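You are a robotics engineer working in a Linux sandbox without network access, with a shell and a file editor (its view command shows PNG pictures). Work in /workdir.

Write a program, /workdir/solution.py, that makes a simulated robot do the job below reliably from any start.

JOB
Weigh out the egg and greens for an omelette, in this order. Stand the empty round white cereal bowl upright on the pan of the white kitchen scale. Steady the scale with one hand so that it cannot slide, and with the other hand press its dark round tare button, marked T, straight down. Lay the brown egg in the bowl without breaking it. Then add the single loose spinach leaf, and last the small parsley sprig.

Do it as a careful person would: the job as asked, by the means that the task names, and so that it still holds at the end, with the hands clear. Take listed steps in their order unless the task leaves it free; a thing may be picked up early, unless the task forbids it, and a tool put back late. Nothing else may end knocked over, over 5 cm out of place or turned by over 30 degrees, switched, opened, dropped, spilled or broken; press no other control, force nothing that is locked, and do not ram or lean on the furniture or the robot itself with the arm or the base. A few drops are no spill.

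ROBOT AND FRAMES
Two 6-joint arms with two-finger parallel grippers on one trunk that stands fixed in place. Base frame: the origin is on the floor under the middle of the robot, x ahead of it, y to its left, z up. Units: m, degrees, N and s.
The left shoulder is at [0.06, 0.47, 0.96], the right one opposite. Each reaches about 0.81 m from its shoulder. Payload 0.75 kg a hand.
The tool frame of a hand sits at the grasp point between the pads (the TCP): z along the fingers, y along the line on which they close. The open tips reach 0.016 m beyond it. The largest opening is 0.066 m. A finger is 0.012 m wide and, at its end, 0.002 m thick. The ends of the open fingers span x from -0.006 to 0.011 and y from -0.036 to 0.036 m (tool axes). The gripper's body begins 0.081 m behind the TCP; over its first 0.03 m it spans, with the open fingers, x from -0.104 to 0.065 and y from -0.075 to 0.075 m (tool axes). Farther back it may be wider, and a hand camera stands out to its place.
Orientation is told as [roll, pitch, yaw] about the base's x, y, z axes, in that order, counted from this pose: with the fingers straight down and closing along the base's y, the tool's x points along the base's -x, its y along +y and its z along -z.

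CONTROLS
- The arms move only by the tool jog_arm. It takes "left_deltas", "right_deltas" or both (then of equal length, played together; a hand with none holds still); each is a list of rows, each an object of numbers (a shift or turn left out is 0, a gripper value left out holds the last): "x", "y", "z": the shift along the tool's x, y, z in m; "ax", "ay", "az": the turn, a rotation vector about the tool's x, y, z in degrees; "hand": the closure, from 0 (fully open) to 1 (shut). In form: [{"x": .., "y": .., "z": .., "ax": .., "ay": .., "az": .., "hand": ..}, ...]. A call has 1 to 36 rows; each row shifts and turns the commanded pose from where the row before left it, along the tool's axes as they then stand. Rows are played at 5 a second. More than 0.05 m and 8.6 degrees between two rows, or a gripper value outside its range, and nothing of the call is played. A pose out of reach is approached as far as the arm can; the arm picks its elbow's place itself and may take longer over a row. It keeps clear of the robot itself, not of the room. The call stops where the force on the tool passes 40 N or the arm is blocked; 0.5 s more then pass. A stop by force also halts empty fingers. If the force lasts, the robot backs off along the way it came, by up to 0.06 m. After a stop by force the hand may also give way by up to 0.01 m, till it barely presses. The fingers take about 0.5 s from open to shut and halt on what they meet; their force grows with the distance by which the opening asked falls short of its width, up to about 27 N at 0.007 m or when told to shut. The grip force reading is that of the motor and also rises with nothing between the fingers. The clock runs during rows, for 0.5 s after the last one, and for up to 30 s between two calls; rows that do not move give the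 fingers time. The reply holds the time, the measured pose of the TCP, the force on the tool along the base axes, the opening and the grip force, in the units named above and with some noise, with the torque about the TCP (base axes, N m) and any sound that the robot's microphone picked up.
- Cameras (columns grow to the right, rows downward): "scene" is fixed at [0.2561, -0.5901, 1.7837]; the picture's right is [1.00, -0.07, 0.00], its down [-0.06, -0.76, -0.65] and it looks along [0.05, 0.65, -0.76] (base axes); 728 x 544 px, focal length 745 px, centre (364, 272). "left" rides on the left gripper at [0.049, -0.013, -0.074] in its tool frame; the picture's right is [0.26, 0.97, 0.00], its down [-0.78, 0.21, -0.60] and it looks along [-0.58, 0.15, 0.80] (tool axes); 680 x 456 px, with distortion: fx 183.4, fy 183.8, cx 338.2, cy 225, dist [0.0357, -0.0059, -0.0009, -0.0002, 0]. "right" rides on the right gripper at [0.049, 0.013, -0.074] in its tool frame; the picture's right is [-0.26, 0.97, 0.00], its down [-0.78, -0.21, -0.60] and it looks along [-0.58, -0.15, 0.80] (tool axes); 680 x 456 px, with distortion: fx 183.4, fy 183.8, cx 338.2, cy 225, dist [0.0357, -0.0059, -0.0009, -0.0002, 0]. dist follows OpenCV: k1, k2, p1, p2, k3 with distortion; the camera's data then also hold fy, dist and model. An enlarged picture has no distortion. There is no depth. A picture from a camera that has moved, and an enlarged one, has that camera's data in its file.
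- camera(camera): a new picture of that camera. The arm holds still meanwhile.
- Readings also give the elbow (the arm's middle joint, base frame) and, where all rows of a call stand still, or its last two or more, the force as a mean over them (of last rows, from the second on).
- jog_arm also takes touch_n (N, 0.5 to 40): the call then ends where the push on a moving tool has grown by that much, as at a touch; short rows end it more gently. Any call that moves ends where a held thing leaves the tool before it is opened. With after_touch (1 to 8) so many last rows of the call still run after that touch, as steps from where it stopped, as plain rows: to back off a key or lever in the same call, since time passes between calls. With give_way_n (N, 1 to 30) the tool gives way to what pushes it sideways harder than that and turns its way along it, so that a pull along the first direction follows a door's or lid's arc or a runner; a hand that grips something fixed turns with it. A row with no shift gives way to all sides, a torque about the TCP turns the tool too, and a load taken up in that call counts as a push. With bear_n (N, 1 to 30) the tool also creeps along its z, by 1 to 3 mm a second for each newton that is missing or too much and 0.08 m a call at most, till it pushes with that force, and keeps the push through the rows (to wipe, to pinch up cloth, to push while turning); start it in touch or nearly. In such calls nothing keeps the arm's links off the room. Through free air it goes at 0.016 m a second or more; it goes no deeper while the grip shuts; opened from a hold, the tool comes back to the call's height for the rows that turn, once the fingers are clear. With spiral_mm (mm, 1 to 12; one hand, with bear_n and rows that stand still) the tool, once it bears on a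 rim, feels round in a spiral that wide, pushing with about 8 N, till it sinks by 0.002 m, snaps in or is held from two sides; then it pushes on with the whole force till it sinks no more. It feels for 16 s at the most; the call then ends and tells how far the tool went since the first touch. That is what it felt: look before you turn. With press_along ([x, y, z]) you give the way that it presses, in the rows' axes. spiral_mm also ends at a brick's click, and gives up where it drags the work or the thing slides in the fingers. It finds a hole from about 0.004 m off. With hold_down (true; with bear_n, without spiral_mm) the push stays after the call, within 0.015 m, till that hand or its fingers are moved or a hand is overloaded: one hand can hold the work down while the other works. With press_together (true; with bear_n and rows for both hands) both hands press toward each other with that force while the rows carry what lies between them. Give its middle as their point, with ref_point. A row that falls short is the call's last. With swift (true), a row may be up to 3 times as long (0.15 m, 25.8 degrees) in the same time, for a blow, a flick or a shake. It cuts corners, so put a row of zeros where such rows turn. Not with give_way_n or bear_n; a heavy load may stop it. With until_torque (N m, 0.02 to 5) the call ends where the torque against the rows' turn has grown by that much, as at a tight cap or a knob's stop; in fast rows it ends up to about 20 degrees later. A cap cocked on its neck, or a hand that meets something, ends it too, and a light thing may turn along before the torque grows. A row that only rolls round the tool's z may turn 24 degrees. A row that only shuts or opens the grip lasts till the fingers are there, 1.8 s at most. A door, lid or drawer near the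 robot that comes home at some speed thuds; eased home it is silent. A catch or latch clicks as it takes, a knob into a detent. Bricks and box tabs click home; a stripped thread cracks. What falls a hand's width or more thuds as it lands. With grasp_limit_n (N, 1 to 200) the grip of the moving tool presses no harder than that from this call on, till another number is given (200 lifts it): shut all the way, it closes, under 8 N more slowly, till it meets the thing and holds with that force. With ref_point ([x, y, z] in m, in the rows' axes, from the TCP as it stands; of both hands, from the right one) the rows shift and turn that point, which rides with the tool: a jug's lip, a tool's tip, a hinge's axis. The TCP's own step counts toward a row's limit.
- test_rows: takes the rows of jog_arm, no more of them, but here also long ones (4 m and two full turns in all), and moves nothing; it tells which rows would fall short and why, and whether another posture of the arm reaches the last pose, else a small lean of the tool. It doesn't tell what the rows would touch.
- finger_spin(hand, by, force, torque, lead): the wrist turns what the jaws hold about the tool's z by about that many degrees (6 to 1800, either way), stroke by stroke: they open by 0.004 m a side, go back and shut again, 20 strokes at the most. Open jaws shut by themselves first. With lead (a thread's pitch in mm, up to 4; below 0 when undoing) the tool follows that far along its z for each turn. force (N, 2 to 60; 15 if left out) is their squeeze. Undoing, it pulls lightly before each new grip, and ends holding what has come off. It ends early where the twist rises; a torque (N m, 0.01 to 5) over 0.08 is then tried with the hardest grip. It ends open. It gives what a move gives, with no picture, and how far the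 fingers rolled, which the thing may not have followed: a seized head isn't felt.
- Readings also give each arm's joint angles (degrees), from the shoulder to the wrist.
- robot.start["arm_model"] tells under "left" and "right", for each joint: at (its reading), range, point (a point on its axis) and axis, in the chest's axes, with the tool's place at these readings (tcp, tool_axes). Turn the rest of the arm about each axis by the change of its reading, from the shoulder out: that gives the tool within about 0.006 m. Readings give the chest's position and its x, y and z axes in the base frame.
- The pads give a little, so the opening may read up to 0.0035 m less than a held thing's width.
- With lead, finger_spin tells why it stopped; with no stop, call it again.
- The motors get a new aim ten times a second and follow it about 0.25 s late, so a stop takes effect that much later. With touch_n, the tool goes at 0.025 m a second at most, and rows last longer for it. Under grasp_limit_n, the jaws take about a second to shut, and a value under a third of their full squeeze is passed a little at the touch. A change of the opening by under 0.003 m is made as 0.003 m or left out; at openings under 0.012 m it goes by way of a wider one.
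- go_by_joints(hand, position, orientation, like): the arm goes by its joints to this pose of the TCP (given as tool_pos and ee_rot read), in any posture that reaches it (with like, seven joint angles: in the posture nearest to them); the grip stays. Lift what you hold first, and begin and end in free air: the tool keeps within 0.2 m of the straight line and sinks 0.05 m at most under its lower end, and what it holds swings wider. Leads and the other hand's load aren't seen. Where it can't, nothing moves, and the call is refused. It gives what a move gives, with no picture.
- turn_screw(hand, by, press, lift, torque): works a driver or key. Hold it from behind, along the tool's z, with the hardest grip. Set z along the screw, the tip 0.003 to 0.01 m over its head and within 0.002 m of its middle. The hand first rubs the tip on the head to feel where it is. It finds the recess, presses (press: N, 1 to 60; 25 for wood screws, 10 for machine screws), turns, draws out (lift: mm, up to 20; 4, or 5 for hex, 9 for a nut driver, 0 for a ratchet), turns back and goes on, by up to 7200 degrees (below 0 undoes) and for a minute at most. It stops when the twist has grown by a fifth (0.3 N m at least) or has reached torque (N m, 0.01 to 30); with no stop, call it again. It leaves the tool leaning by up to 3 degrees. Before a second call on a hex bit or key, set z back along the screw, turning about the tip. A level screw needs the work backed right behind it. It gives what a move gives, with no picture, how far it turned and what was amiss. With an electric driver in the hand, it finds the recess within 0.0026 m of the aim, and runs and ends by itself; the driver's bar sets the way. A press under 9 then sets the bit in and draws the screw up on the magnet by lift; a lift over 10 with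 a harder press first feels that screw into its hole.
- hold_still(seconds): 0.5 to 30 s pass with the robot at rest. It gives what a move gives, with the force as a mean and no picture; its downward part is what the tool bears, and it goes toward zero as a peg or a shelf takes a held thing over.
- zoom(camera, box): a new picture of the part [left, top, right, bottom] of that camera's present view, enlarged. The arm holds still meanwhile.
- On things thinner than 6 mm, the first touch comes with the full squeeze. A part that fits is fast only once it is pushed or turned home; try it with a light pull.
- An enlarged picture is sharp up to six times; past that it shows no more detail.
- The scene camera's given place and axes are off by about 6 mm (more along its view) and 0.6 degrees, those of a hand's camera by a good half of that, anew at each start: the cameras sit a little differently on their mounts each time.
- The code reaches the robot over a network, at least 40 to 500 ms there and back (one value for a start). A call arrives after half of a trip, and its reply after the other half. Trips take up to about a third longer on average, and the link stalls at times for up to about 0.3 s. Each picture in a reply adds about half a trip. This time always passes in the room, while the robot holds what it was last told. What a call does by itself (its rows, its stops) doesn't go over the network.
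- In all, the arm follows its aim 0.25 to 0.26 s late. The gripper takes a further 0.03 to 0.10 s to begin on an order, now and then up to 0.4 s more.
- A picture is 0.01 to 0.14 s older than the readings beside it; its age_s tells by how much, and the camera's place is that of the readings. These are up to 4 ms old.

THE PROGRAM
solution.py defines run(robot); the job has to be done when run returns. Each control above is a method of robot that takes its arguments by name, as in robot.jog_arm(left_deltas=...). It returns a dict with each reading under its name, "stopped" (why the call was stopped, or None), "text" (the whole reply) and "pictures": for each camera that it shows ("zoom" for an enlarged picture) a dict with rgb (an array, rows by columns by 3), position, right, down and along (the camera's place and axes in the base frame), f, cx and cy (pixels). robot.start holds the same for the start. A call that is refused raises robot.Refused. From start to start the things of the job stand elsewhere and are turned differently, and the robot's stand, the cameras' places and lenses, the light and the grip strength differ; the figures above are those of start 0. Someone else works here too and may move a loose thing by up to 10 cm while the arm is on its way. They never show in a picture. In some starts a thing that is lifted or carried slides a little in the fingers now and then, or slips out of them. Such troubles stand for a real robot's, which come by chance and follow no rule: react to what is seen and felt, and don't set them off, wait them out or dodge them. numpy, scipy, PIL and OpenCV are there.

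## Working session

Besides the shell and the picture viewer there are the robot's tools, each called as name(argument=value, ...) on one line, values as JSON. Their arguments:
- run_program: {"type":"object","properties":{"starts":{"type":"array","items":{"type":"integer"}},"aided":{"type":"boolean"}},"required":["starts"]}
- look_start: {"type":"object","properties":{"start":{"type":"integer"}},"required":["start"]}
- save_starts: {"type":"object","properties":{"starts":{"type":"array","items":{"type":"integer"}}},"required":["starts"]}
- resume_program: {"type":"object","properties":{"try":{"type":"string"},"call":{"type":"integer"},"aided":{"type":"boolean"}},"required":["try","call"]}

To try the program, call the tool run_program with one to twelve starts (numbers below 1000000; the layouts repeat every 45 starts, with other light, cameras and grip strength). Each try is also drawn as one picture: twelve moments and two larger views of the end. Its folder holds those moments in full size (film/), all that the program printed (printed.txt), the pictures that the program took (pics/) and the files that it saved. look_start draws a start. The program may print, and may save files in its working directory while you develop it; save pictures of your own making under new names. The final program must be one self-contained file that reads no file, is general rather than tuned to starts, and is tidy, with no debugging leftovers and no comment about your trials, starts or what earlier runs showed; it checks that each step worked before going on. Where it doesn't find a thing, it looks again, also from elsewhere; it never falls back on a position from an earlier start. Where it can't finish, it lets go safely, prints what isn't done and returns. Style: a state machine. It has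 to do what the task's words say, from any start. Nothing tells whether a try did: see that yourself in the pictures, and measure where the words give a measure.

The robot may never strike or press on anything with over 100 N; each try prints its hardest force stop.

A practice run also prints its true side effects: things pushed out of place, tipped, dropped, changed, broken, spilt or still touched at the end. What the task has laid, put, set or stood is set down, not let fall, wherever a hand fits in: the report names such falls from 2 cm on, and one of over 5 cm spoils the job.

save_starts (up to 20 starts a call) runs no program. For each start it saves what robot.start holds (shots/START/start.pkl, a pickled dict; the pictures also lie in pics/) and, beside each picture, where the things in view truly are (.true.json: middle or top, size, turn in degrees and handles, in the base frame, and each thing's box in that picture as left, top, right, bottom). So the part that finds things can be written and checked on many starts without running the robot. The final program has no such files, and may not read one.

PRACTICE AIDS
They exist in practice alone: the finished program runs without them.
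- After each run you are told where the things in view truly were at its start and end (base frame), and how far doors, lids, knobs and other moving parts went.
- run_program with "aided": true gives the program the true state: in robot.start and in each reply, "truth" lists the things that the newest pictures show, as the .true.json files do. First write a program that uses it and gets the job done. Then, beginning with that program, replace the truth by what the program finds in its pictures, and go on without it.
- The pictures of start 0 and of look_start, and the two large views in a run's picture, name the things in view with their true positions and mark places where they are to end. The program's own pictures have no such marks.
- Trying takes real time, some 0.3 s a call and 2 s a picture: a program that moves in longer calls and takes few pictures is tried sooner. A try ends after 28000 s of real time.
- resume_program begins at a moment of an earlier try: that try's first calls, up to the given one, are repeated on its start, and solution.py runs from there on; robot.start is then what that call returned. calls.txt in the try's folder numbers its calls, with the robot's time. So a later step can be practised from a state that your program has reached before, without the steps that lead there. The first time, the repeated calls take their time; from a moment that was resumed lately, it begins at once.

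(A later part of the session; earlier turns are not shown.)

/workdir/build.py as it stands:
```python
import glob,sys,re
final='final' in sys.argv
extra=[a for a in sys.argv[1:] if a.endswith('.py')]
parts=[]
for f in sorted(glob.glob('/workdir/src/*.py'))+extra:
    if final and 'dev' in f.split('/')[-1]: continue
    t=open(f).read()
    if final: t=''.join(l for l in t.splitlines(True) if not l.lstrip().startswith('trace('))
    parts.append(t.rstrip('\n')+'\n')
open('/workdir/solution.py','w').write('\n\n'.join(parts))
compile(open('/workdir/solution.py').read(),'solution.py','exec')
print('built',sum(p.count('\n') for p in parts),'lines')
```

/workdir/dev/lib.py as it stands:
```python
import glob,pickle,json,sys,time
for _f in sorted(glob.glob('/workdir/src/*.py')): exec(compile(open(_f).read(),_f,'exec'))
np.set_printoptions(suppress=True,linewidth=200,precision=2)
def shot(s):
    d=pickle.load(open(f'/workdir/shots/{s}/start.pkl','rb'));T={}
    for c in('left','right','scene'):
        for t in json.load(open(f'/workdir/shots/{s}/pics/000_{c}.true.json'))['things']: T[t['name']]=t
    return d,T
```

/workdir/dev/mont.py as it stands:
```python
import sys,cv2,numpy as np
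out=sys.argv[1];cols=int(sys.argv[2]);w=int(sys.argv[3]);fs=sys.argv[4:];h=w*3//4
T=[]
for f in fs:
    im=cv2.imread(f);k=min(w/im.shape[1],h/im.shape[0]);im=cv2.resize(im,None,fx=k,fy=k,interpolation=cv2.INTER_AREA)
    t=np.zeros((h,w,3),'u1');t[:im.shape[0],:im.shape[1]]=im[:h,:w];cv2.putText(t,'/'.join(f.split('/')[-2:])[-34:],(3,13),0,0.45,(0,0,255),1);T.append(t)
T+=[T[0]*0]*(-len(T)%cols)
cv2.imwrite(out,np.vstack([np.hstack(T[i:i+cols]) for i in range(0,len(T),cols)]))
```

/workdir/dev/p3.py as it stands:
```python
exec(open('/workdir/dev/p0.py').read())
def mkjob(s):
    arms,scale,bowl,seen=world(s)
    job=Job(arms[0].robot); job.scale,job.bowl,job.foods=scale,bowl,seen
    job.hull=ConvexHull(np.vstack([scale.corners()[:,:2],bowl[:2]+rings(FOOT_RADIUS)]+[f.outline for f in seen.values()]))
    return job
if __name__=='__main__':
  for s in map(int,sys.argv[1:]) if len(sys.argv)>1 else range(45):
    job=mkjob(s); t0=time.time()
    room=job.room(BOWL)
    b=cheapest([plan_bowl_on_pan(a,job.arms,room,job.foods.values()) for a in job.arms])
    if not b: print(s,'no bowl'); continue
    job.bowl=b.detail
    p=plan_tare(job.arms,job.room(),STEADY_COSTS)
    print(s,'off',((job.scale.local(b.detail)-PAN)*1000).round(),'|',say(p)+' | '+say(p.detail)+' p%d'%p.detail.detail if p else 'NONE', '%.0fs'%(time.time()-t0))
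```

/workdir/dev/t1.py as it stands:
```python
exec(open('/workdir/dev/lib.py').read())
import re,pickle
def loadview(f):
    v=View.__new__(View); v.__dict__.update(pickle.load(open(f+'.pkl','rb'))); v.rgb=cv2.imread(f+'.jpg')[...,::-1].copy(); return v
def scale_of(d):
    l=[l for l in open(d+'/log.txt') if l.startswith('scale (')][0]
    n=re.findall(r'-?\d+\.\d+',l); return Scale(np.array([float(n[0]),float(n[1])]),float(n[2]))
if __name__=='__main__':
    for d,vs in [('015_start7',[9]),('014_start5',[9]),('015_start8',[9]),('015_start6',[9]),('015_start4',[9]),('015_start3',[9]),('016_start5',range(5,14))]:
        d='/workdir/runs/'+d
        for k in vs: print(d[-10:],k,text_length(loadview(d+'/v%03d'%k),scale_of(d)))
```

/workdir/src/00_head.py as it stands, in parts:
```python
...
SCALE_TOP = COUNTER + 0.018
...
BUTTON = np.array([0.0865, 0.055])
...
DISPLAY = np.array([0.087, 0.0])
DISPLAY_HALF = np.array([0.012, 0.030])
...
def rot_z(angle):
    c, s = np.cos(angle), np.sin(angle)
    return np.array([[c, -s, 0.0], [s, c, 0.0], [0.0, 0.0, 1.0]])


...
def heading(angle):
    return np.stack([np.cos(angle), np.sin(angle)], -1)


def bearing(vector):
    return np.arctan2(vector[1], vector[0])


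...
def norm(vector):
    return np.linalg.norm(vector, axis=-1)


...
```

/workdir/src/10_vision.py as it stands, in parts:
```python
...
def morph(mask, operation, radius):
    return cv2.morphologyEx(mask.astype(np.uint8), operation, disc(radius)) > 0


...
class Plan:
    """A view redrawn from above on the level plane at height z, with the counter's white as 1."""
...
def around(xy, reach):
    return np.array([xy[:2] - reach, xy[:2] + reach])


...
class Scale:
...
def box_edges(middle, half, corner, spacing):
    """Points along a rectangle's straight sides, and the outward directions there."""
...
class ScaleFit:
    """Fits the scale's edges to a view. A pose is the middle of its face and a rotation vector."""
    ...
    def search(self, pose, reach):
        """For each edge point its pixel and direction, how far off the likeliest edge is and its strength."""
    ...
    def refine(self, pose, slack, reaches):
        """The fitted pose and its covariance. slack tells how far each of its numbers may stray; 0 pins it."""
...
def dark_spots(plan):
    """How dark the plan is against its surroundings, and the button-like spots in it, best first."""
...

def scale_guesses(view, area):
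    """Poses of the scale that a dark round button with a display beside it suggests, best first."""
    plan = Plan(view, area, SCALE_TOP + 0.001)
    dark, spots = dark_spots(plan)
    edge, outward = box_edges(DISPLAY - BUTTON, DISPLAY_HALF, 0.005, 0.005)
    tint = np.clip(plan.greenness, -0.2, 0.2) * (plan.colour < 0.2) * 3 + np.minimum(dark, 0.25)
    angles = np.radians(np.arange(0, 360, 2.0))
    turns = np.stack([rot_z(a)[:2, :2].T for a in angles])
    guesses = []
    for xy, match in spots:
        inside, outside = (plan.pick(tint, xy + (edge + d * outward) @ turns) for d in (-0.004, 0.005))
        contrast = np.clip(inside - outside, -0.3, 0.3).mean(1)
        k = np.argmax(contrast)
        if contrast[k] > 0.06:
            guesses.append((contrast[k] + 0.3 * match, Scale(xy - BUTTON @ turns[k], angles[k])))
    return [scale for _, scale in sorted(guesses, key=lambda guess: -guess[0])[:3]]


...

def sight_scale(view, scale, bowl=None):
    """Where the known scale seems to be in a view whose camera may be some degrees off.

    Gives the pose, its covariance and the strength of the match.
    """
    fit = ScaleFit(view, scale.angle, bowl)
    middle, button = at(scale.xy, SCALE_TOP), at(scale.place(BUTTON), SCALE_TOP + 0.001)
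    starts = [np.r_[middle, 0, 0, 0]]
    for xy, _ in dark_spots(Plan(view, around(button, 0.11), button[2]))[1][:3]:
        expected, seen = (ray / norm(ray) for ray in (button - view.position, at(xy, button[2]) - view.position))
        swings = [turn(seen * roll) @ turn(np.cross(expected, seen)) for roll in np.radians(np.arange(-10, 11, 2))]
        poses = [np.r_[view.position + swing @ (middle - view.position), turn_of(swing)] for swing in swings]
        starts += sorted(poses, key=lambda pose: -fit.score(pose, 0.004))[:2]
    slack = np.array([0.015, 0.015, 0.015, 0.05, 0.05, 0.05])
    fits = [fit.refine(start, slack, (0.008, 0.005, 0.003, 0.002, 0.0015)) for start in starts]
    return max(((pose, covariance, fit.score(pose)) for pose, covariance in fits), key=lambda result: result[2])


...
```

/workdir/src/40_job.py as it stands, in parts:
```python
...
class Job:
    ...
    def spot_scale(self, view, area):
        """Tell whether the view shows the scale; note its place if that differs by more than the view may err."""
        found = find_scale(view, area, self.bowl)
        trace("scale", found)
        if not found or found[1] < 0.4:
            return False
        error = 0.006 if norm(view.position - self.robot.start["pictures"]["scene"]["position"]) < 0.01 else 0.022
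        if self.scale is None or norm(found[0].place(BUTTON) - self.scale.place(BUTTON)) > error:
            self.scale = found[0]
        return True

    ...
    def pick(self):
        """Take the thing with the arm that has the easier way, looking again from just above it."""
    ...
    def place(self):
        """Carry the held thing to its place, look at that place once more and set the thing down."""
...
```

View /tmp/m.png

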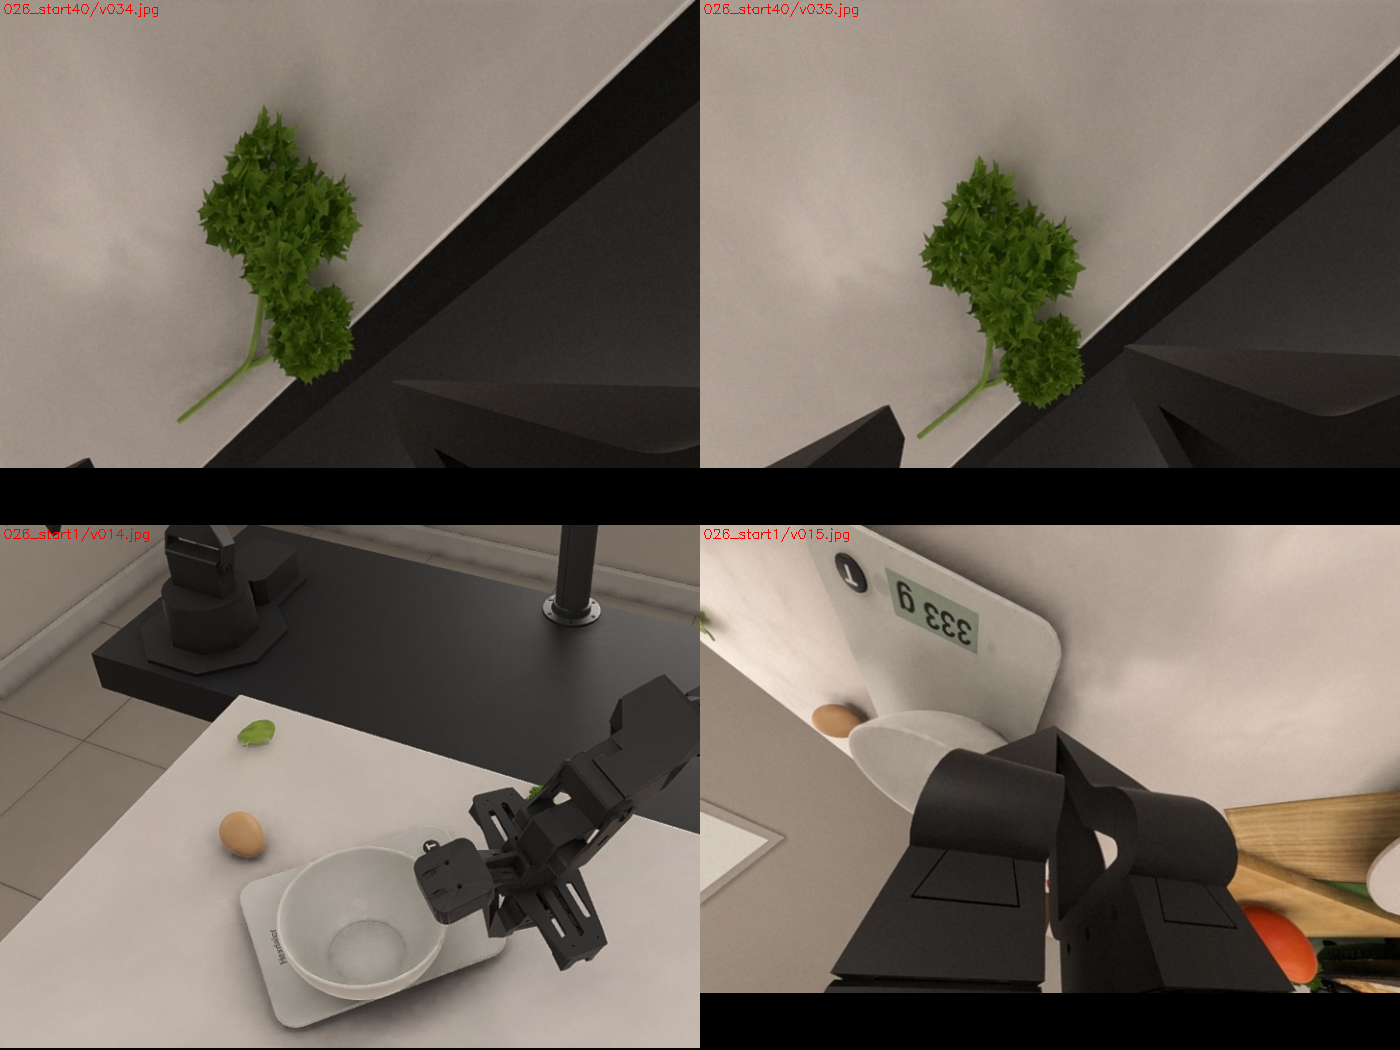

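```bash
cd /workdir && python3 dev/mont.py /tmp/m.png 2 700 runs/026_start1/v010.jpg runs/026_start1/v021.jpg runs/026_start1/v022.jpg runs/026_start1/v013.jpg; cat > dev/s1.py <<'EOF'
import glob,re,os,pickle,numpy as np,collections
items=[]
for d in sorted(glob.glob('/workdir/runs/02[0-9]_*')):
    if not os.path.exists(d+'/log.txt'): continue
    L=open(d+'/log.txt').read().splitlines()
    view=None; st=''; first=None; bowl=None
    for l in L:
        if l.startswith('====='): st=l[6:]
        m=re.match(r'\s+look (\w+) (v\d+)',l)
        if m: view=m.groups()
        if l.startswith('bowl ['):
            f=re.findall(r'float\d+\(([-0-9.e]+)\), array\(\[([^\]]+)\]',l)
            if f:
                s,p=max(f,key=lambda a:float(a[0]))
                if float(s)>0.35: bowl=np.array([float(x) for x in p.split(',')])
        if l.startswith('scale '):
            n=[float(x) for x in re.findall(r'-?\d+\.\d*(?:e-?\d+)?',l)]
            if first is None: first=n[:3]; continue
            items.append(dict(run=d,cam=view[0],v=view[1],state=st,found=n or None,first=first,bowl=bowl))
pickle.dump(items,open('/tmp/scaleset.pkl','wb'))
print(len(items))
g=collections.defaultdict(list)
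for it in items:
    n=it['found']
    if n: 
        d=np.hypot(n[0]-it['first'][0],n[1]-it['first'][1])+0.1*abs((n[2]-it['first'][2]+np.pi)%(2*np.pi)-np.pi)
        g[(it['state'].split()[0],it['cam']=='scene',d>0.02)].append(n[3])
        if d>0.006 and n[3]>0.3: print(it['run'][-12:],it['v'],it['cam'],it['state'],'%.3f %.2f'%(d,n[3]))
    else: g[(it['state'].split()[0],it['cam']=='scene',None)].append(0)
for k,v in sorted(g.items(),key=str): print(k,len(v),np.percentile(v,[0,10,50,90,100]).round(2))
EOF
python3 dev/s1.py
```

```text
737
/020_start15 v017 left TARE cereal bowl 0.014 0.44
/020_start15 v020 left TARE cereal bowl 0.014 0.45
/020_start15 v023 left TARE cereal bowl 0.014 0.43
/020_start15 v026 left TARE cereal bowl 0.014 0.42
/020_start15 v029 left TARE cereal bowl 0.013 0.42
/020_start15 v032 left TARE cereal bowl 0.016 0.42
/020_start15 v035 left TARE cereal bowl 0.014 0.43
/020_start15 v038 left TARE cereal bowl 0.015 0.43
s/020_start2 v013 left TARE cereal bowl 0.007 0.52
/020_start22 v013 left TARE cereal bowl 0.008 0.67
/022_start15 v017 left TARE cereal bowl 0.016 0.42
/022_start24 v013 left TARE cereal bowl 0.009 0.52
/022_start29 v018 right LOOK spinach leaf 0.037 0.30
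/025_start12 v029 right PLACE spinach leaf 0.008 0.33
/025_start36 v021 left TARE cereal bowl 0.013 0.52
/025_start37 v015 left TARE cereal bowl 0.015 0.43
/025_start39 v017 left TARE cereal bowl 0.017 0.46
s/026_start1 v010 scene PLACE cereal bowl 0.041 0.41
/026_start10 v014 left TARE cereal bowl 0.017 0.40
s/026_start4 v014 left TARE cereal bowl 0.008 0.50
/026_start43 v021 left TARE cereal bowl 0.007 0.51
s/026_start6 v010 scene PLACE cereal bowl 0.041 0.45
s/026_start8 v014 left TARE cereal bowl 0.010 0.49
s/026_start9 v019 left TARE cereal bowl 0.008 0.47
('LOOK', False, None) 220 [0. 0. 0. 0. 0.]
('LOOK', False, np.False_) 119 [0.17 0.3  0.54 0.75 0.77]
('LOOK', False, np.True_) 58 [0.   0.06 0.17 0.28 0.3 ]
('LOOK', True, None) 7 [0. 0. 0. 0. 0.]
('LOOK', True, np.False_) 12 [0.67 0.7  0.73 0.78 0.8 ]
('LOOK', True, np.True_) 3 [0.04 0.04 0.05 0.14 0.16]
('PLACE', False, None) 20 [0. 0. 0. 0. 0.]
('PLACE', False, np.False_) 12 [0.3  0.33 0.47 0.55 0.58]
('PLACE', False, np.True_) 16 [0.04 0.07 0.16 0.24 0.24]
('PLACE', True, None) 38 [0. 0. 0. 0. 0.]
('PLACE', True, np.False_) 86 [0.37 0.75 0.94 1.   1.  ]
('PLACE', True, np.True_) 10 [0.   0.06 0.16 0.41 0.45]
('SURVEY', True, np.False_) 48 [0.82 0.91 0.96 1.   1.  ]
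('TARE', False, None) 4 [0. 0. 0. 0. 0.]
('TARE', False, np.False_) 28 [0.4  0.42 0.46 0.61 0.67]
('TARE', False, np.True_) 2 [0.19 0.19 0.2  0.21 0.21]
('TARE', True, None) 28 [0. 0. 0. 0. 0.]
('TARE', True, np.False_) 22 [0.21 0.47 0.71 0.79 0.83]
('TARE', True, np.True_) 4 [0.11 0.13 0.17 0.19 0.2 ]
```

View /tmp/m.png

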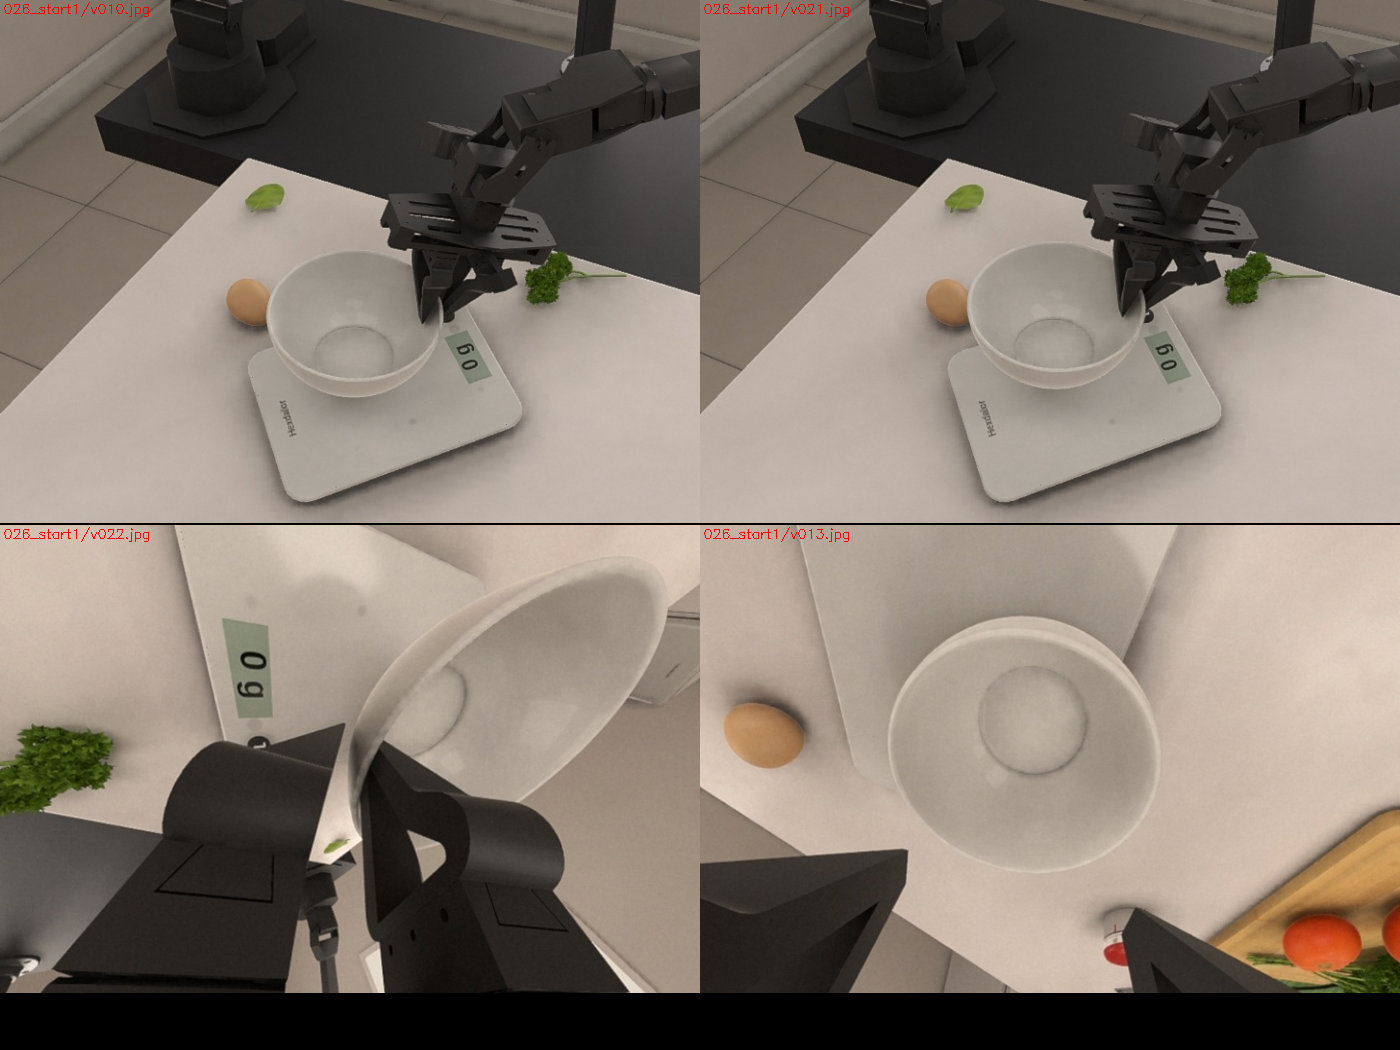

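```bash
cd /workdir && python3 - <<'EOF'
p='src/10_vision.py'
s=open(p).read()
old=s[s.index("def scale_guesses"):s.index("def sight_scale")]
new='''def guesses_by_button(plan):
    """Poses of the scale that a dark round button with a display beside it suggests, best first."""
    dark, spots = dark_spots(plan)
    edge, outward = box_edges(DISPLAY - BUTTON, DISPLAY_HALF, 0.005, 0.005)
    tint = np.clip(plan.greenness, -0.2, 0.2) * (plan.colour < 0.2) * 3 + np.minimum(dark, 0.25)
    angles = np.radians(np.arange(0, 360, 2.0))
    turns = np.stack([rot_z(a)[:2, :2].T for a in angles])
    guesses = []
    for xy, match in spots:
        inside, outside = (plan.pick(tint, xy + (edge + d * outward) @ turns) for d in (-0.004, 0.005))
        contrast = np.clip(inside - outside, -0.3, 0.3).mean(1)
        k = np.argmax(contrast)
        if contrast[k] > 0.06:
            guesses.append((contrast[k] + 0.3 * match, Scale(xy - BUTTON @ turns[k], angles[k])))
    return [scale for _, scale in sorted(guesses, key=lambda guess: -guess[0])[:3]]


def guesses_by_display(plan):
    """Poses of the scale that a pale green patch of the display's size suggests."""
    glass = (plan.greenness > 0.06) & (plan.colour < 0.24) & ~plan.hidden
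    labels, count = ndimage.label(morph(morph(glass, cv2.MORPH_CLOSE, 5), cv2.MORPH_OPEN, 4))
    for label in range(1, count + 1):
        patch = plan.xy[labels == label]
        if 0.7 < len(patch) * plan.step ** 2 / np.prod(2 * DISPLAY_HALF) < 1.4:
            across = bearing(np.linalg.eigh(np.cov(patch.T))[1][:, 0])
            for angle in (across, across + np.pi):
                yield Scale(patch.mean(0) - rot_z(angle)[:2, :2] @ DISPLAY, angle)


def find_scale(view, area, bowl=None, known=None):
    """The scale, lying flat with its button or display within the area, and the strength of the match; or None."""
    plan = Plan(view, area, SCALE_TOP + 0.001)
    best = None
    for guess in chain([known] if known else [], guesses_by_button(plan), guesses_by_display(plan)):
        fit = ScaleFit(view, guess.angle, bowl)
        pose, _ = fit.refine(np.r_[guess.xy, SCALE_TOP, 0, 0, 0], np.array([0.01, 0.01, 0, 0, 0, 0.1]),
                             (0.008, 0.005, 0.003, 0.0015))
        score = fit.score(pose)
        if best is None or score > best[1]:
            best = Scale(pose[:2], guess.angle + pose[5]), score
    return best


'''
s=s.replace(old,new)
open(p,'w').write(s)
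p='src/40_job.py'
s=open(p).read()
s=s.replace("found = find_scale(view, area, self.bowl)","found = find_scale(view, area, self.bowl, self.scale)")
open(p,'w').write(s)
EOF
python3 build.py; cat > dev/s2.py <<'EOF'
__name__='x'
exec(open('/workdir/dev/t1.py').read())
import sys,time
items=pickle.load(open('/tmp/scaleset.pkl','rb'))
part=int(sys.argv[1]); res=[]
for it in items[part::2]:
    v=loadview(it['run']+'/'+it['v']); k=Scale(np.array(it['first'][:2]),it['first'][2])
    area=around(k.place(BUTTON),0.13); t=time.time()
    f=find_scale(v,area,it['bowl'],k); t=time.time()-t
    a=np.random.uniform(0,6.28); wrong=Scale(k.xy+np.random.uniform(0.03,0.09)*heading(a),k.angle)
    g=find_scale(v,around(wrong.place(BUTTON),0.13),it['bowl'],wrong)
    res.append((it,[x and (norm(x[0].place(BUTTON)-k.place(BUTTON)),float(x[1])) for x in (f,g)],t))
pickle.dump(res,open('/tmp/s2_%d.pkl'%part,'wb'))
EOF
(OMP_NUM_THREADS=1 python3 dev/s2.py 0 & OMP_NUM_THREADS=1 python3 dev/s2.py 1; wait); cat > dev/s3.py <<'EOF'
import pickle,numpy as np,collections
res=pickle.load(open('/tmp/s2_0.pkl','rb'))+pickle.load(open('/tmp/s2_1.pkl','rb'))
for j,name in enumerate(('known right','known wrong')):
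    print(name)
    G=collections.defaultdict(list)
    for it,fs,t in res:
        d,s=fs[j]; lim=0.006 if it['cam']=='scene' else 0.022
        G[(it['state'].split()[0],'bowl' in it['state'],it['cam']=='scene')].append((d<lim and s>0.4,d>=lim and s>0.4,s if d>=0.022 else 0,t))
        if d>=lim and s>0.36: print('   ',it['run'][-12:],it['v'],it['cam'],it['state'],'%.3f %.2f'%(d,s))
    for k,v in sorted(G.items()): v=np.array(v); print(k,len(v),'hit %.2f false %d worst %.2f t %.2f'%(v[:,0].mean(),v[:,1].sum(),v[:,2].max(),v[:,3].mean()))
EOF
python3 dev/s3.py
```

```text
built 1906 lines
known right
('LOOK', False, False) 349 hit 0.32 false 0 worst 0.32 t 0.10
('LOOK', False, True) 22 hit 0.73 false 0 worst 0.00 t 0.17
('LOOK', True, False) 48 hit 0.50 false 0 worst 0.00 t 0.08
('PLACE', False, False) 14 hit 0.07 false 0 worst 0.00 t 0.13
('PLACE', False, True) 19 hit 0.37 false 0 worst 0.00 t 0.13
('PLACE', True, False) 34 hit 0.21 false 0 worst 0.00 t 0.10
('PLACE', True, True) 115 hit 0.90 false 0 worst 0.00 t 0.21
('SURVEY', True, True) 48 hit 1.00 false 0 worst 0.00 t 0.23
('TARE', True, False) 34 hit 0.82 false 0 worst 0.00 t 0.17
('TARE', True, True) 54 hit 0.44 false 0 worst 0.00 t 0.14
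known wrong
    s/026_start6 v010 scene PLACE cereal bowl 0.041 0.45
('LOOK', False, False) 349 hit 0.26 false 0 worst 0.32 t 0.10
('LOOK', False, True) 22 hit 0.55 false 0 worst 0.20 t 0.17
('LOOK', True, False) 48 hit 0.27 false 0 worst 0.28 t 0.08
('PLACE', False, False) 14 hit 0.07 false 0 worst 0.08 t 0.13
('PLACE', False, True) 19 hit 0.26 false 0 worst 0.18 t 0.13
('PLACE', True, False) 34 hit 0.18 false 0 worst 0.25 t 0.10
('PLACE', True, True) 115 hit 0.70 false 1 worst 0.45 t 0.21
('SURVEY', True, True) 48 hit 1.00 false 0 worst 0.00 t 0.23
('TARE', True, False) 34 hit 0.76 false 0 worst 0.25 t 0.17
('TARE', True, True) 54 hit 0.37 false 0 worst 0.26 t 0.14
```

```bash
cd /workdir && python3 - <<'EOF'
p='src/40_job.py'
s=open(p).read()
old=s[s.index("        if not found or found[1] < 0.4:"):s.index("        if self.scale is None or norm(found[0]")]
new='''        fixed = norm(view.position - self.robot.start["pictures"]["scene"]["position"]) < 0.01
        least, error = (0.5, 0.006) if fixed else (0.4, 0.022)
        if not found or found[1] < least:
            return False
'''
s=s.replace(old,new)
open(p,'w').write(s)
EOF
python3 build.py; cat > dev/pg.py <<'EOF'
import sys,glob,re,os
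name=sys.argv[1]
for pat in sys.argv[2:]:
  for d in sorted(glob.glob('/workdir/runs/%s*'%pat)):
    if not os.path.exists(d+'/log.txt'): continue
    L=open(d+'/log.txt').read().splitlines()
    for i,l in enumerate(L):
        if l.startswith('===== PICK '+name):
            j=i+1; g=None; at=None; ops=[]; out='ok'; food=None; placed=False
            while j<len(L):
                m=L[j]
                if m.startswith('=====') and not m.startswith('===== PLACE'): break
                if m.startswith('===== PLACE'): placed=True
                if m.startswith('grasp'): g=m
                if m.startswith('food '+name) and not placed: food=m
                if m.startswith('at grasp'): at=j
                if m.startswith('landed'): break
                if at and m.startswith('  jog'):
                    ops.append(float(re.search(r' o ([0-9.]+)',m).group(1))*1000)
                if m.startswith('SETBACK'): out=('PLACE ' if placed else 'PICK ')+m[-30:]
                j+=1
            if g and at:
                gm=re.search(r'(\w+) cost (\S+) lean (\d+) L (\S+).*open (\S+) (\S+)',g)
                fm=re.findall(r'float64\(([0-9.]+)\)',food or '')
                print(os.path.basename(d).ljust(12),gm.group(1)[0],'lean',gm.group(3).rjust(2),'L',gm.group(4),'w %.0f'%(1000*float(gm.group(6))),fm,[round(o,1) for o in ops[1:3]+ops[-1:]],out)
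EOF
python3 dev/pg.py parsley 02
```

```text
built 1907 lines
020_start0   l lean  0 L 0.313 w 33 ['0.07', '0.033'] [25.1, 25.1, 25.5] ok
020_start13  l lean  0 L 0.364 w 38 ['0.07', '0.033'] [32.2, 32.2, 32.1] ok
020_start13  r lean  8 L 0.550 w 34 ['0.071', '0.035'] [30.7, 30.7, 30.2] ok
020_start15  r lean 34 L 0.570 w 41 ['0.072', '0.037'] [24.4, 24.1, 21.3] ok
020_start16  l lean  0 L 0.430 w 33 ['0.071', '0.033'] [27.8, 27.8, 21.6] PLACE : the held thing left the tool
020_start17  l lean  0 L 0.375 w 33 ['0.07', '0.033'] [32.2, 32.2, 28.8] ok
020_start18  l lean  0 L 0.495 w 38 ['0.073', '0.034'] [32.5, 32.5, 32.2] ok
020_start19  r lean  0 L 0.491 w 33 ['0.072', '0.034'] [25.7, 25.7, 24.8] ok
020_start2   r lean 17 L 0.569 w 44 ['0.075', '0.034'] [39.5, 34.0, 33.6] ok
020_start20  r lean  0 L 0.567 w 34 ['0.072', '0.035'] [31.0, 31.0, 29.8] ok
020_start21  l lean  0 L 0.430 w 33 ['0.071', '0.033'] [25.1, 24.5, 25.0] ok
020_start22  r lean  0 L 0.543 w 35 ['0.073', '0.032'] [33.2, 33.2, 32.7] ok
022_start12  l lean  0 L 0.493 w 37 ['0.072', '0.033'] [31.0, 31.0, 30.4] ok
022_start15  r lean 34 L 0.568 w 41 ['0.071', '0.037'] [23.8, 23.8, 23.5] ok
022_start23  r lean 38 L 0.574 w 36 ['0.073', '0.034'] [30.2, 30.2, 30.2] ok
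022_start24  l lean  0 L 0.326 w 33 ['0.069', '0.033'] [24.9, 24.9, 24.4] ok
022_start26  r lean 15 L 0.563 w 38 ['0.071', '0.035'] [27.4, 27.4, 24.7] ok
022_start27  l lean  0 L 0.388 w 32 ['0.069', '0.033'] [24.5, 24.5, 23.5] ok
022_start28  r lean 23 L 0.556 w 39 ['0.078', '0.034'] [26.3, 26.3, 25.2] ok
022_start29  l lean  0 L 0.359 w 37 ['0.074', '0.034'] [33.2, 33.2, 33.0] ok
022_start29  r lean  0 L 0.568 w 35 ['0.071', '0.035'] [27.9, 27.9, 27.9] ok
022_start30  r lean  8 L 0.552 w 38 ['0.073', '0.035'] [33.5, 33.5, 33.5] ok
022_start33  l lean  0 L 0.435 w 33 ['0.071', '0.034'] [31.6, 31.6, 31.1] ok
025_start12  l lean  0 L 0.493 w 37 ['0.073', '0.033'] [31.3, 31.3, 31.3] ok
025_start25  r lean 45 L 0.560 w 32 ['0.08', '0.035'] [27.0, 27.0, 26.5] ok
025_start32  r lean  0 L 0.488 w 33 ['0.072', '0.034'] [31.1, 31.1, 30.9] ok
025_start34  l lean  0 L 0.408 w 36 ['0.074', '0.033'] [30.9, 30.9, 30.7] ok
025_start35  l lean  0 L 0.425 w 34 ['0.072', '0.034'] [29.5, 29.5, 29.3] ok
025_start36  r lean  0 L 0.560 w 33 ['0.072', '0.034'] [29.6, 29.6, 29.6] ok
025_start37  l lean  0 L 0.347 w 33 ['0.07', '0.033'] [25.4, 24.0, 23.4] ok
025_start38  r lean 38 L 0.566 w 45 ['0.077', '0.036'] [34.2, 34.2, 34.6] ok
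025_start39  l lean  0 L 0.396 w 32 ['0.069', '0.033'] [29.3, 10.3, 10.3] PICK : the held thing left the tool
025_start39  l lean  2 L 0.406 w 32 ['0.07', '0.033'] [28.9, 28.9, 28.9] ok
025_start41  r lean 11 L 0.552 w 37 ['0.074', '0.033'] [32.4, 32.4, 31.7] ok
025_start42  l lean  0 L 0.346 w 33 ['0.071', '0.033'] [32.8, 32.8, 32.5] ok
026_start1   l lean  0 L 0.454 w 33 ['0.071', '0.033'] [31.9, 31.9, 22.4] PLACE : the held thing left the tool
026_start10  r lean 38 L 0.574 w 33 ['0.08', '0.035'] [29.8, 29.8, 29.8] ok
026_start4   l lean  0 L 0.357 w 33 ['0.069', '0.034'] [31.2, 31.2, 31.2] ok
026_start40  r lean 17 L 0.565 w 35 ['0.076', '0.034'] [27.0, 10.2, 10.2] PICK : the held thing left the tool
026_start40  r lean 17 L 0.567 w 35 ['0.075', '0.034'] [32.4, 32.4, 32.1] ok
026_start43  r lean 27 L 0.556 w 37 ['0.072', '0.035'] [26.2, 26.2, 26.2] ok
026_start44  l lean  0 L 0.381 w 37 ['0.073', '0.033'] [33.2, 33.2, 32.4] ok
026_start5   r lean 31 L 0.559 w 44 ['0.081', '0.037'] [34.6, 33.8, 34.2] ok
026_start6   l lean  0 L 0.296 w 36 ['0.073', '0.033'] [33.5, 33.5, 32.9] ok
026_start7   l lean  0 L 0.424 w 37 ['0.074', '0.033'] [29.8, 29.7, 29.7] ok
026_start8   r lean  0 L 0.563 w 36 ['0.074', '0.033'] [33.7, 33.7, 32.9] ok
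026_start9   r lean 11 L 0.558 w 33 ['0.072', '0.034'] [32.4, 32.0, 29.9] ok
```

```bash
cd /workdir && cat dev/p4.py; cat > dev/l1.py <<'EOF'
exec(open('/workdir/dev/lib.py').read())
for s in range(45):
    d,T=shot(s)
    sc=T['kitchen scale']
    if s==0: print(sc); print([k for k in T])
    g=lambda n: np.array(T[n].get('centre',T[n].get('middle')))[:2] if n in T else None
    print(s,g('kitchen scale'),round(sc.get('turn',sc.get('yaw',0))),'btn',g('kitchen scale tare button'),'bowl',g('cereal bowl'),'egg',g('egg'),'leaf',g('spinach leaf'),'pars',g('parsley sprig'))
EOF
python3 dev/l1.py
```

```text
exec(open('/workdir/dev/p3.py').read().split("if __name__")[0])
for s in map(int,sys.argv[1:]):
    job=mkjob(s); room=job.room(BOWL); sc=job.scale
    print(s,sc,'button',sc.place(BUTTON),[round(a.distance(sc.place(BUTTON)),3) for a in job.arms])
    for off in [(0,0),(-.011,0),(-.022,0),(-.033,0),(0,-.022),(0,-.033),(0,.022),(0,.033),(-.023,-.023),(-.023,.023),(.023,-.023),(-.033,-.033),(-.033,.033)]:
        foot=at(sc.place(PAN+off),SCALE_TOP); r=replace(room,bowl=foot)
        ps=[plan_press(a,r) for a in job.arms]
        t=plan_tare(job.arms,r,STEADY_COSTS)
        print(off,[say(p) for p in ps],'tare',say(t),say(t.detail)+' p%d'%t.detail.detail if t else '')
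{'name': 'kitchen scale', 'centre': [0.481, 0.105, 0.909], 'size': [0.17, 0.22, 0.018], 'yaw': 87.0, 'tilt': 0, 'foot_top_z': [0.9, 0.918], 'box': [408, 244, 566, 335]}
['cereal bowl', 'kitchen scale pan', 'kitchen scale', 'kitchen scale tare button', 'egg', 'spinach leaf', 'parsley sprig', 'top right island drawer']
0 [0.48 0.1 ] 87 btn [0.57 0.15] bowl [0.43 0.3 ] egg [ 0.46 -0.2 ] leaf [ 0.33 -0.09] pars [0.28 0.33]
1 [0.48 0.02] -133 btn [0.38 0.03] bowl [0.42 0.25] egg [ 0.44 -0.15] leaf [ 0.29 -0.24] pars [0.28 0.13]
2 [ 0.45 -0.01] -90 btn [ 0.36 -0.07] bowl [0.42 0.28] egg [ 0.39 -0.12] leaf [ 0.26 -0.27] pars [0.27 0.05]
3 [ 0.47 -0.  ] 1 btn [ 0.52 -0.09] bowl [0.36 0.28] egg [ 0.52 -0.23] leaf [ 0.26 -0.14] pars [0.29 0.06]
4 [0.44 0.  ] -91 btn [ 0.35 -0.05] bowl [0.43 0.2 ] egg [ 0.44 -0.15] leaf [ 0.29 -0.18] pars [0.26 0.21]
5 [ 0.44 -0.07] -91 btn [ 0.35 -0.12] bowl [0.43 0.14] egg [ 0.42 -0.26] leaf [ 0.33 -0.25] pars [0.29 0.12]
6 [0.47 0.1 ] 93 btn [0.55 0.16] bowl [0.42 0.34] egg [ 0.42 -0.04] leaf [ 0.27 -0.11] pars [0.27 0.31]
7 [0.44 0.01] 91 btn [0.53 0.07] bowl [0.36 0.38] egg [ 0.42 -0.13] leaf [ 0.26 -0.14] pars [0.39 0.2 ]
8 [ 0.45 -0.06] -90 btn [ 0.36 -0.12] bowl [0.31 0.24] egg [ 0.55 -0.24] leaf [ 0.3  -0.31] pars [ 0.28 -0.02]
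9 [ 0.5  -0.06] -90 btn [ 0.41 -0.12] bowl [0.39 0.25] egg [ 0.47 -0.25] leaf [ 0.48 -0.22] pars [0.32 0.07]
10 [ 0.45 -0.06] -90 btn [ 0.36 -0.12] bowl [0.43 0.15] egg [ 0.28 -0.32] leaf [ 0.28 -0.09] pars [0.28 0.16]
11 [ 0.5  -0.02] 89 btn [0.58 0.03] bowl [0.48 0.2 ] egg [ 0.52 -0.15] leaf [ 0.32 -0.17] pars [0.34 0.26]
12 [0.55 0.07] -91 btn [0.46 0.01] bowl [0.43 0.33] egg [ 0.5  -0.14] leaf [ 0.36 -0.16] pars [0.37 0.1 ]
13 [ 0.47 -0.03] 180 btn [0.42 0.06] bowl [0.45 0.2 ] egg [ 0.3 -0.2] leaf [ 0.32 -0.08] pars [0.3  0.26]
14 [0.46 0.01] -90 btn [ 0.37 -0.05] bowl [0.36 0.3 ] egg [ 0.4  -0.18] leaf [ 0.43 -0.14] pars [0.3  0.13]
15 [ 0.52 -0.07] -103 btn [ 0.42 -0.11] bowl [0.48 0.14] egg [ 0.51 -0.25] leaf [ 0.31 -0.16] pars [0.33 0.11]
16 [0.51 0.07] 162 btn [0.48 0.17] bowl [0.48 0.31] egg [ 0.54 -0.17] leaf [ 0.33 -0.2 ] pars [0.32 0.17]
17 [0.39 0.06] -82 btn [ 0.31 -0.01] bowl [0.48 0.25] egg [ 0.52 -0.13] leaf [ 0.42 -0.1 ] pars [0.31 0.26]
18 [0.5  0.08] -165 btn [0.42 0.15] bowl [0.4  0.34] egg [ 0.37 -0.27] leaf [ 0.29 -0.18] pars [0.27 0.05]
19 [ 0.45 -0.11] -90 btn [ 0.36 -0.17] bowl [0.37 0.21] egg [ 0.41 -0.23] leaf [ 0.27 -0.19] pars [ 0.27 -0.03]
20 [ 0.49 -0.13] 94 btn [ 0.57 -0.07] bowl [0.43 0.1 ] egg [ 0.39 -0.33] leaf [ 0.26 -0.29] pars [0.28 0.01]
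21 [ 0.45 -0.01] -90 btn [ 0.36 -0.07] bowl [0.42 0.18] egg [ 0.46 -0.19] leaf [ 0.37 -0.23] pars [0.28 0.16]
22 [ 0.49 -0.04] -83 btn [ 0.41 -0.11] bowl [0.4  0.29] egg [ 0.42 -0.21] leaf [ 0.3  -0.12] pars [0.28 0.01]
23 [ 0.45 -0.09] 75 btn [ 0.55 -0.06] bowl [0.42 0.21] egg [ 0.41 -0.28] leaf [ 0.26 -0.18] pars [0.28 0.18]
24 [0.45 0.04] -90 btn [ 0.36 -0.01] bowl [0.42 0.24] egg [ 0.41 -0.13] leaf [ 0.29 -0.19] pars [0.27 0.24]
25 [ 0.52 -0.05] -176 btn [0.46 0.03] bowl [0.47 0.25] egg [ 0.48 -0.31] leaf [ 0.33 -0.2 ] pars [0.32 0.18]
26 [ 0.54 -0.07] 4 btn [ 0.6  -0.15] bowl [0.4  0.27] egg [ 0.5  -0.33] leaf [ 0.32 -0.22] pars [0.34 0.06]
27 [0.5  0.04] -90 btn [ 0.41 -0.01] bowl [0.48 0.25] egg [ 0.4  -0.18] leaf [ 0.34 -0.11] pars [0.31 0.24]
28 [ 0.45 -0.06] -90 btn [ 0.36 -0.12] bowl [0.43 0.15] egg [ 0.49 -0.29] leaf [ 0.37 -0.21] pars [0.28 0.11]
29 [ 0.47 -0.06] -9 btn [ 0.52 -0.16] bowl [0.43 0.15] egg [ 0.45 -0.28] leaf [ 0.29 -0.11] pars [0.28 0.2 ]
30 [ 0.5  -0.07] 103 btn [0.57 0.  ] bowl [0.42 0.15] egg [ 0.36 -0.3 ] leaf [ 0.27 -0.28] pars [0.25 0.07]
31 [ 0.59 -0.12] 93 btn [ 0.68 -0.06] bowl [0.51 0.19] egg [ 0.38 -0.25] leaf [ 0.51 -0.37] pars [ 0.38 -0.02]
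32 [ 0.48 -0.12] -175 btn [ 0.42 -0.04] bowl [0.34 0.17] egg [ 0.39 -0.25] leaf [ 0.29 -0.28] pars [ 0.27 -0.05]
33 [0.53 0.04] 95 btn [0.61 0.1 ] bowl [0.44 0.38] egg [ 0.47 -0.19] leaf [ 0.33 -0.21] pars [0.31 0.18]
34 [0.52 0.04] 98 btn [0.59 0.11] bowl [0.44 0.32] egg [ 0.55 -0.24] leaf [ 0.33 -0.16] pars [0.33 0.17]
35 [ 0.36 -0.03] 94 btn [0.44 0.04] bowl [0.43 0.2 ] egg [ 0.5  -0.26] leaf [ 0.38 -0.2 ] pars [0.28 0.18]
36 [ 0.59 -0.13] -102 btn [ 0.49 -0.16] bowl [0.49 0.18] egg [ 0.59 -0.25] leaf [ 0.46 -0.32] pars [ 0.37 -0.01]
37 [ 0.46 -0.04] -90 btn [ 0.37 -0.1 ] bowl [0.42 0.25] egg [ 0.47 -0.22] leaf [ 0.26 -0.16] pars [0.27 0.27]
38 [ 0.38 -0.08] 180 btn [0.33 0.  ] bowl [0.47 0.17] egg [ 0.5  -0.31] leaf [ 0.37 -0.31] pars [0.34 0.11]
39 [ 0.53 -0.03] -91 btn [ 0.44 -0.08] bowl [0.48 0.25] egg [ 0.46 -0.16] leaf [ 0.35 -0.1 ] pars [0.33 0.26]
40 [ 0.46 -0.03] 177 btn [0.41 0.06] bowl [0.43 0.2 ] egg [ 0.44 -0.18] leaf [ 0.31 -0.19] pars [0.27 0.11]
41 [0.48 0.01] 78 btn [0.58 0.05] bowl [0.32 0.29] egg [ 0.53 -0.21] leaf [ 0.27 -0.18] pars [0.27 0.04]
42 [0.49 0.07] -86 btn [0.41 0.  ] bowl [0.43 0.25] egg [ 0.52 -0.21] leaf [ 0.32 -0.18] pars [0.27 0.23]
43 [ 0.5  -0.06] -90 btn [ 0.41 -0.12] bowl [0.46 0.24] egg [ 0.56 -0.31] leaf [ 0.32 -0.27] pars [0.4  0.08]
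44 [0.5  0.01] 101 btn [0.57 0.08] bowl [0.48 0.25] egg [ 0.5 -0.2] leaf [ 0.32 -0.13] pars [0.33 0.22]
```

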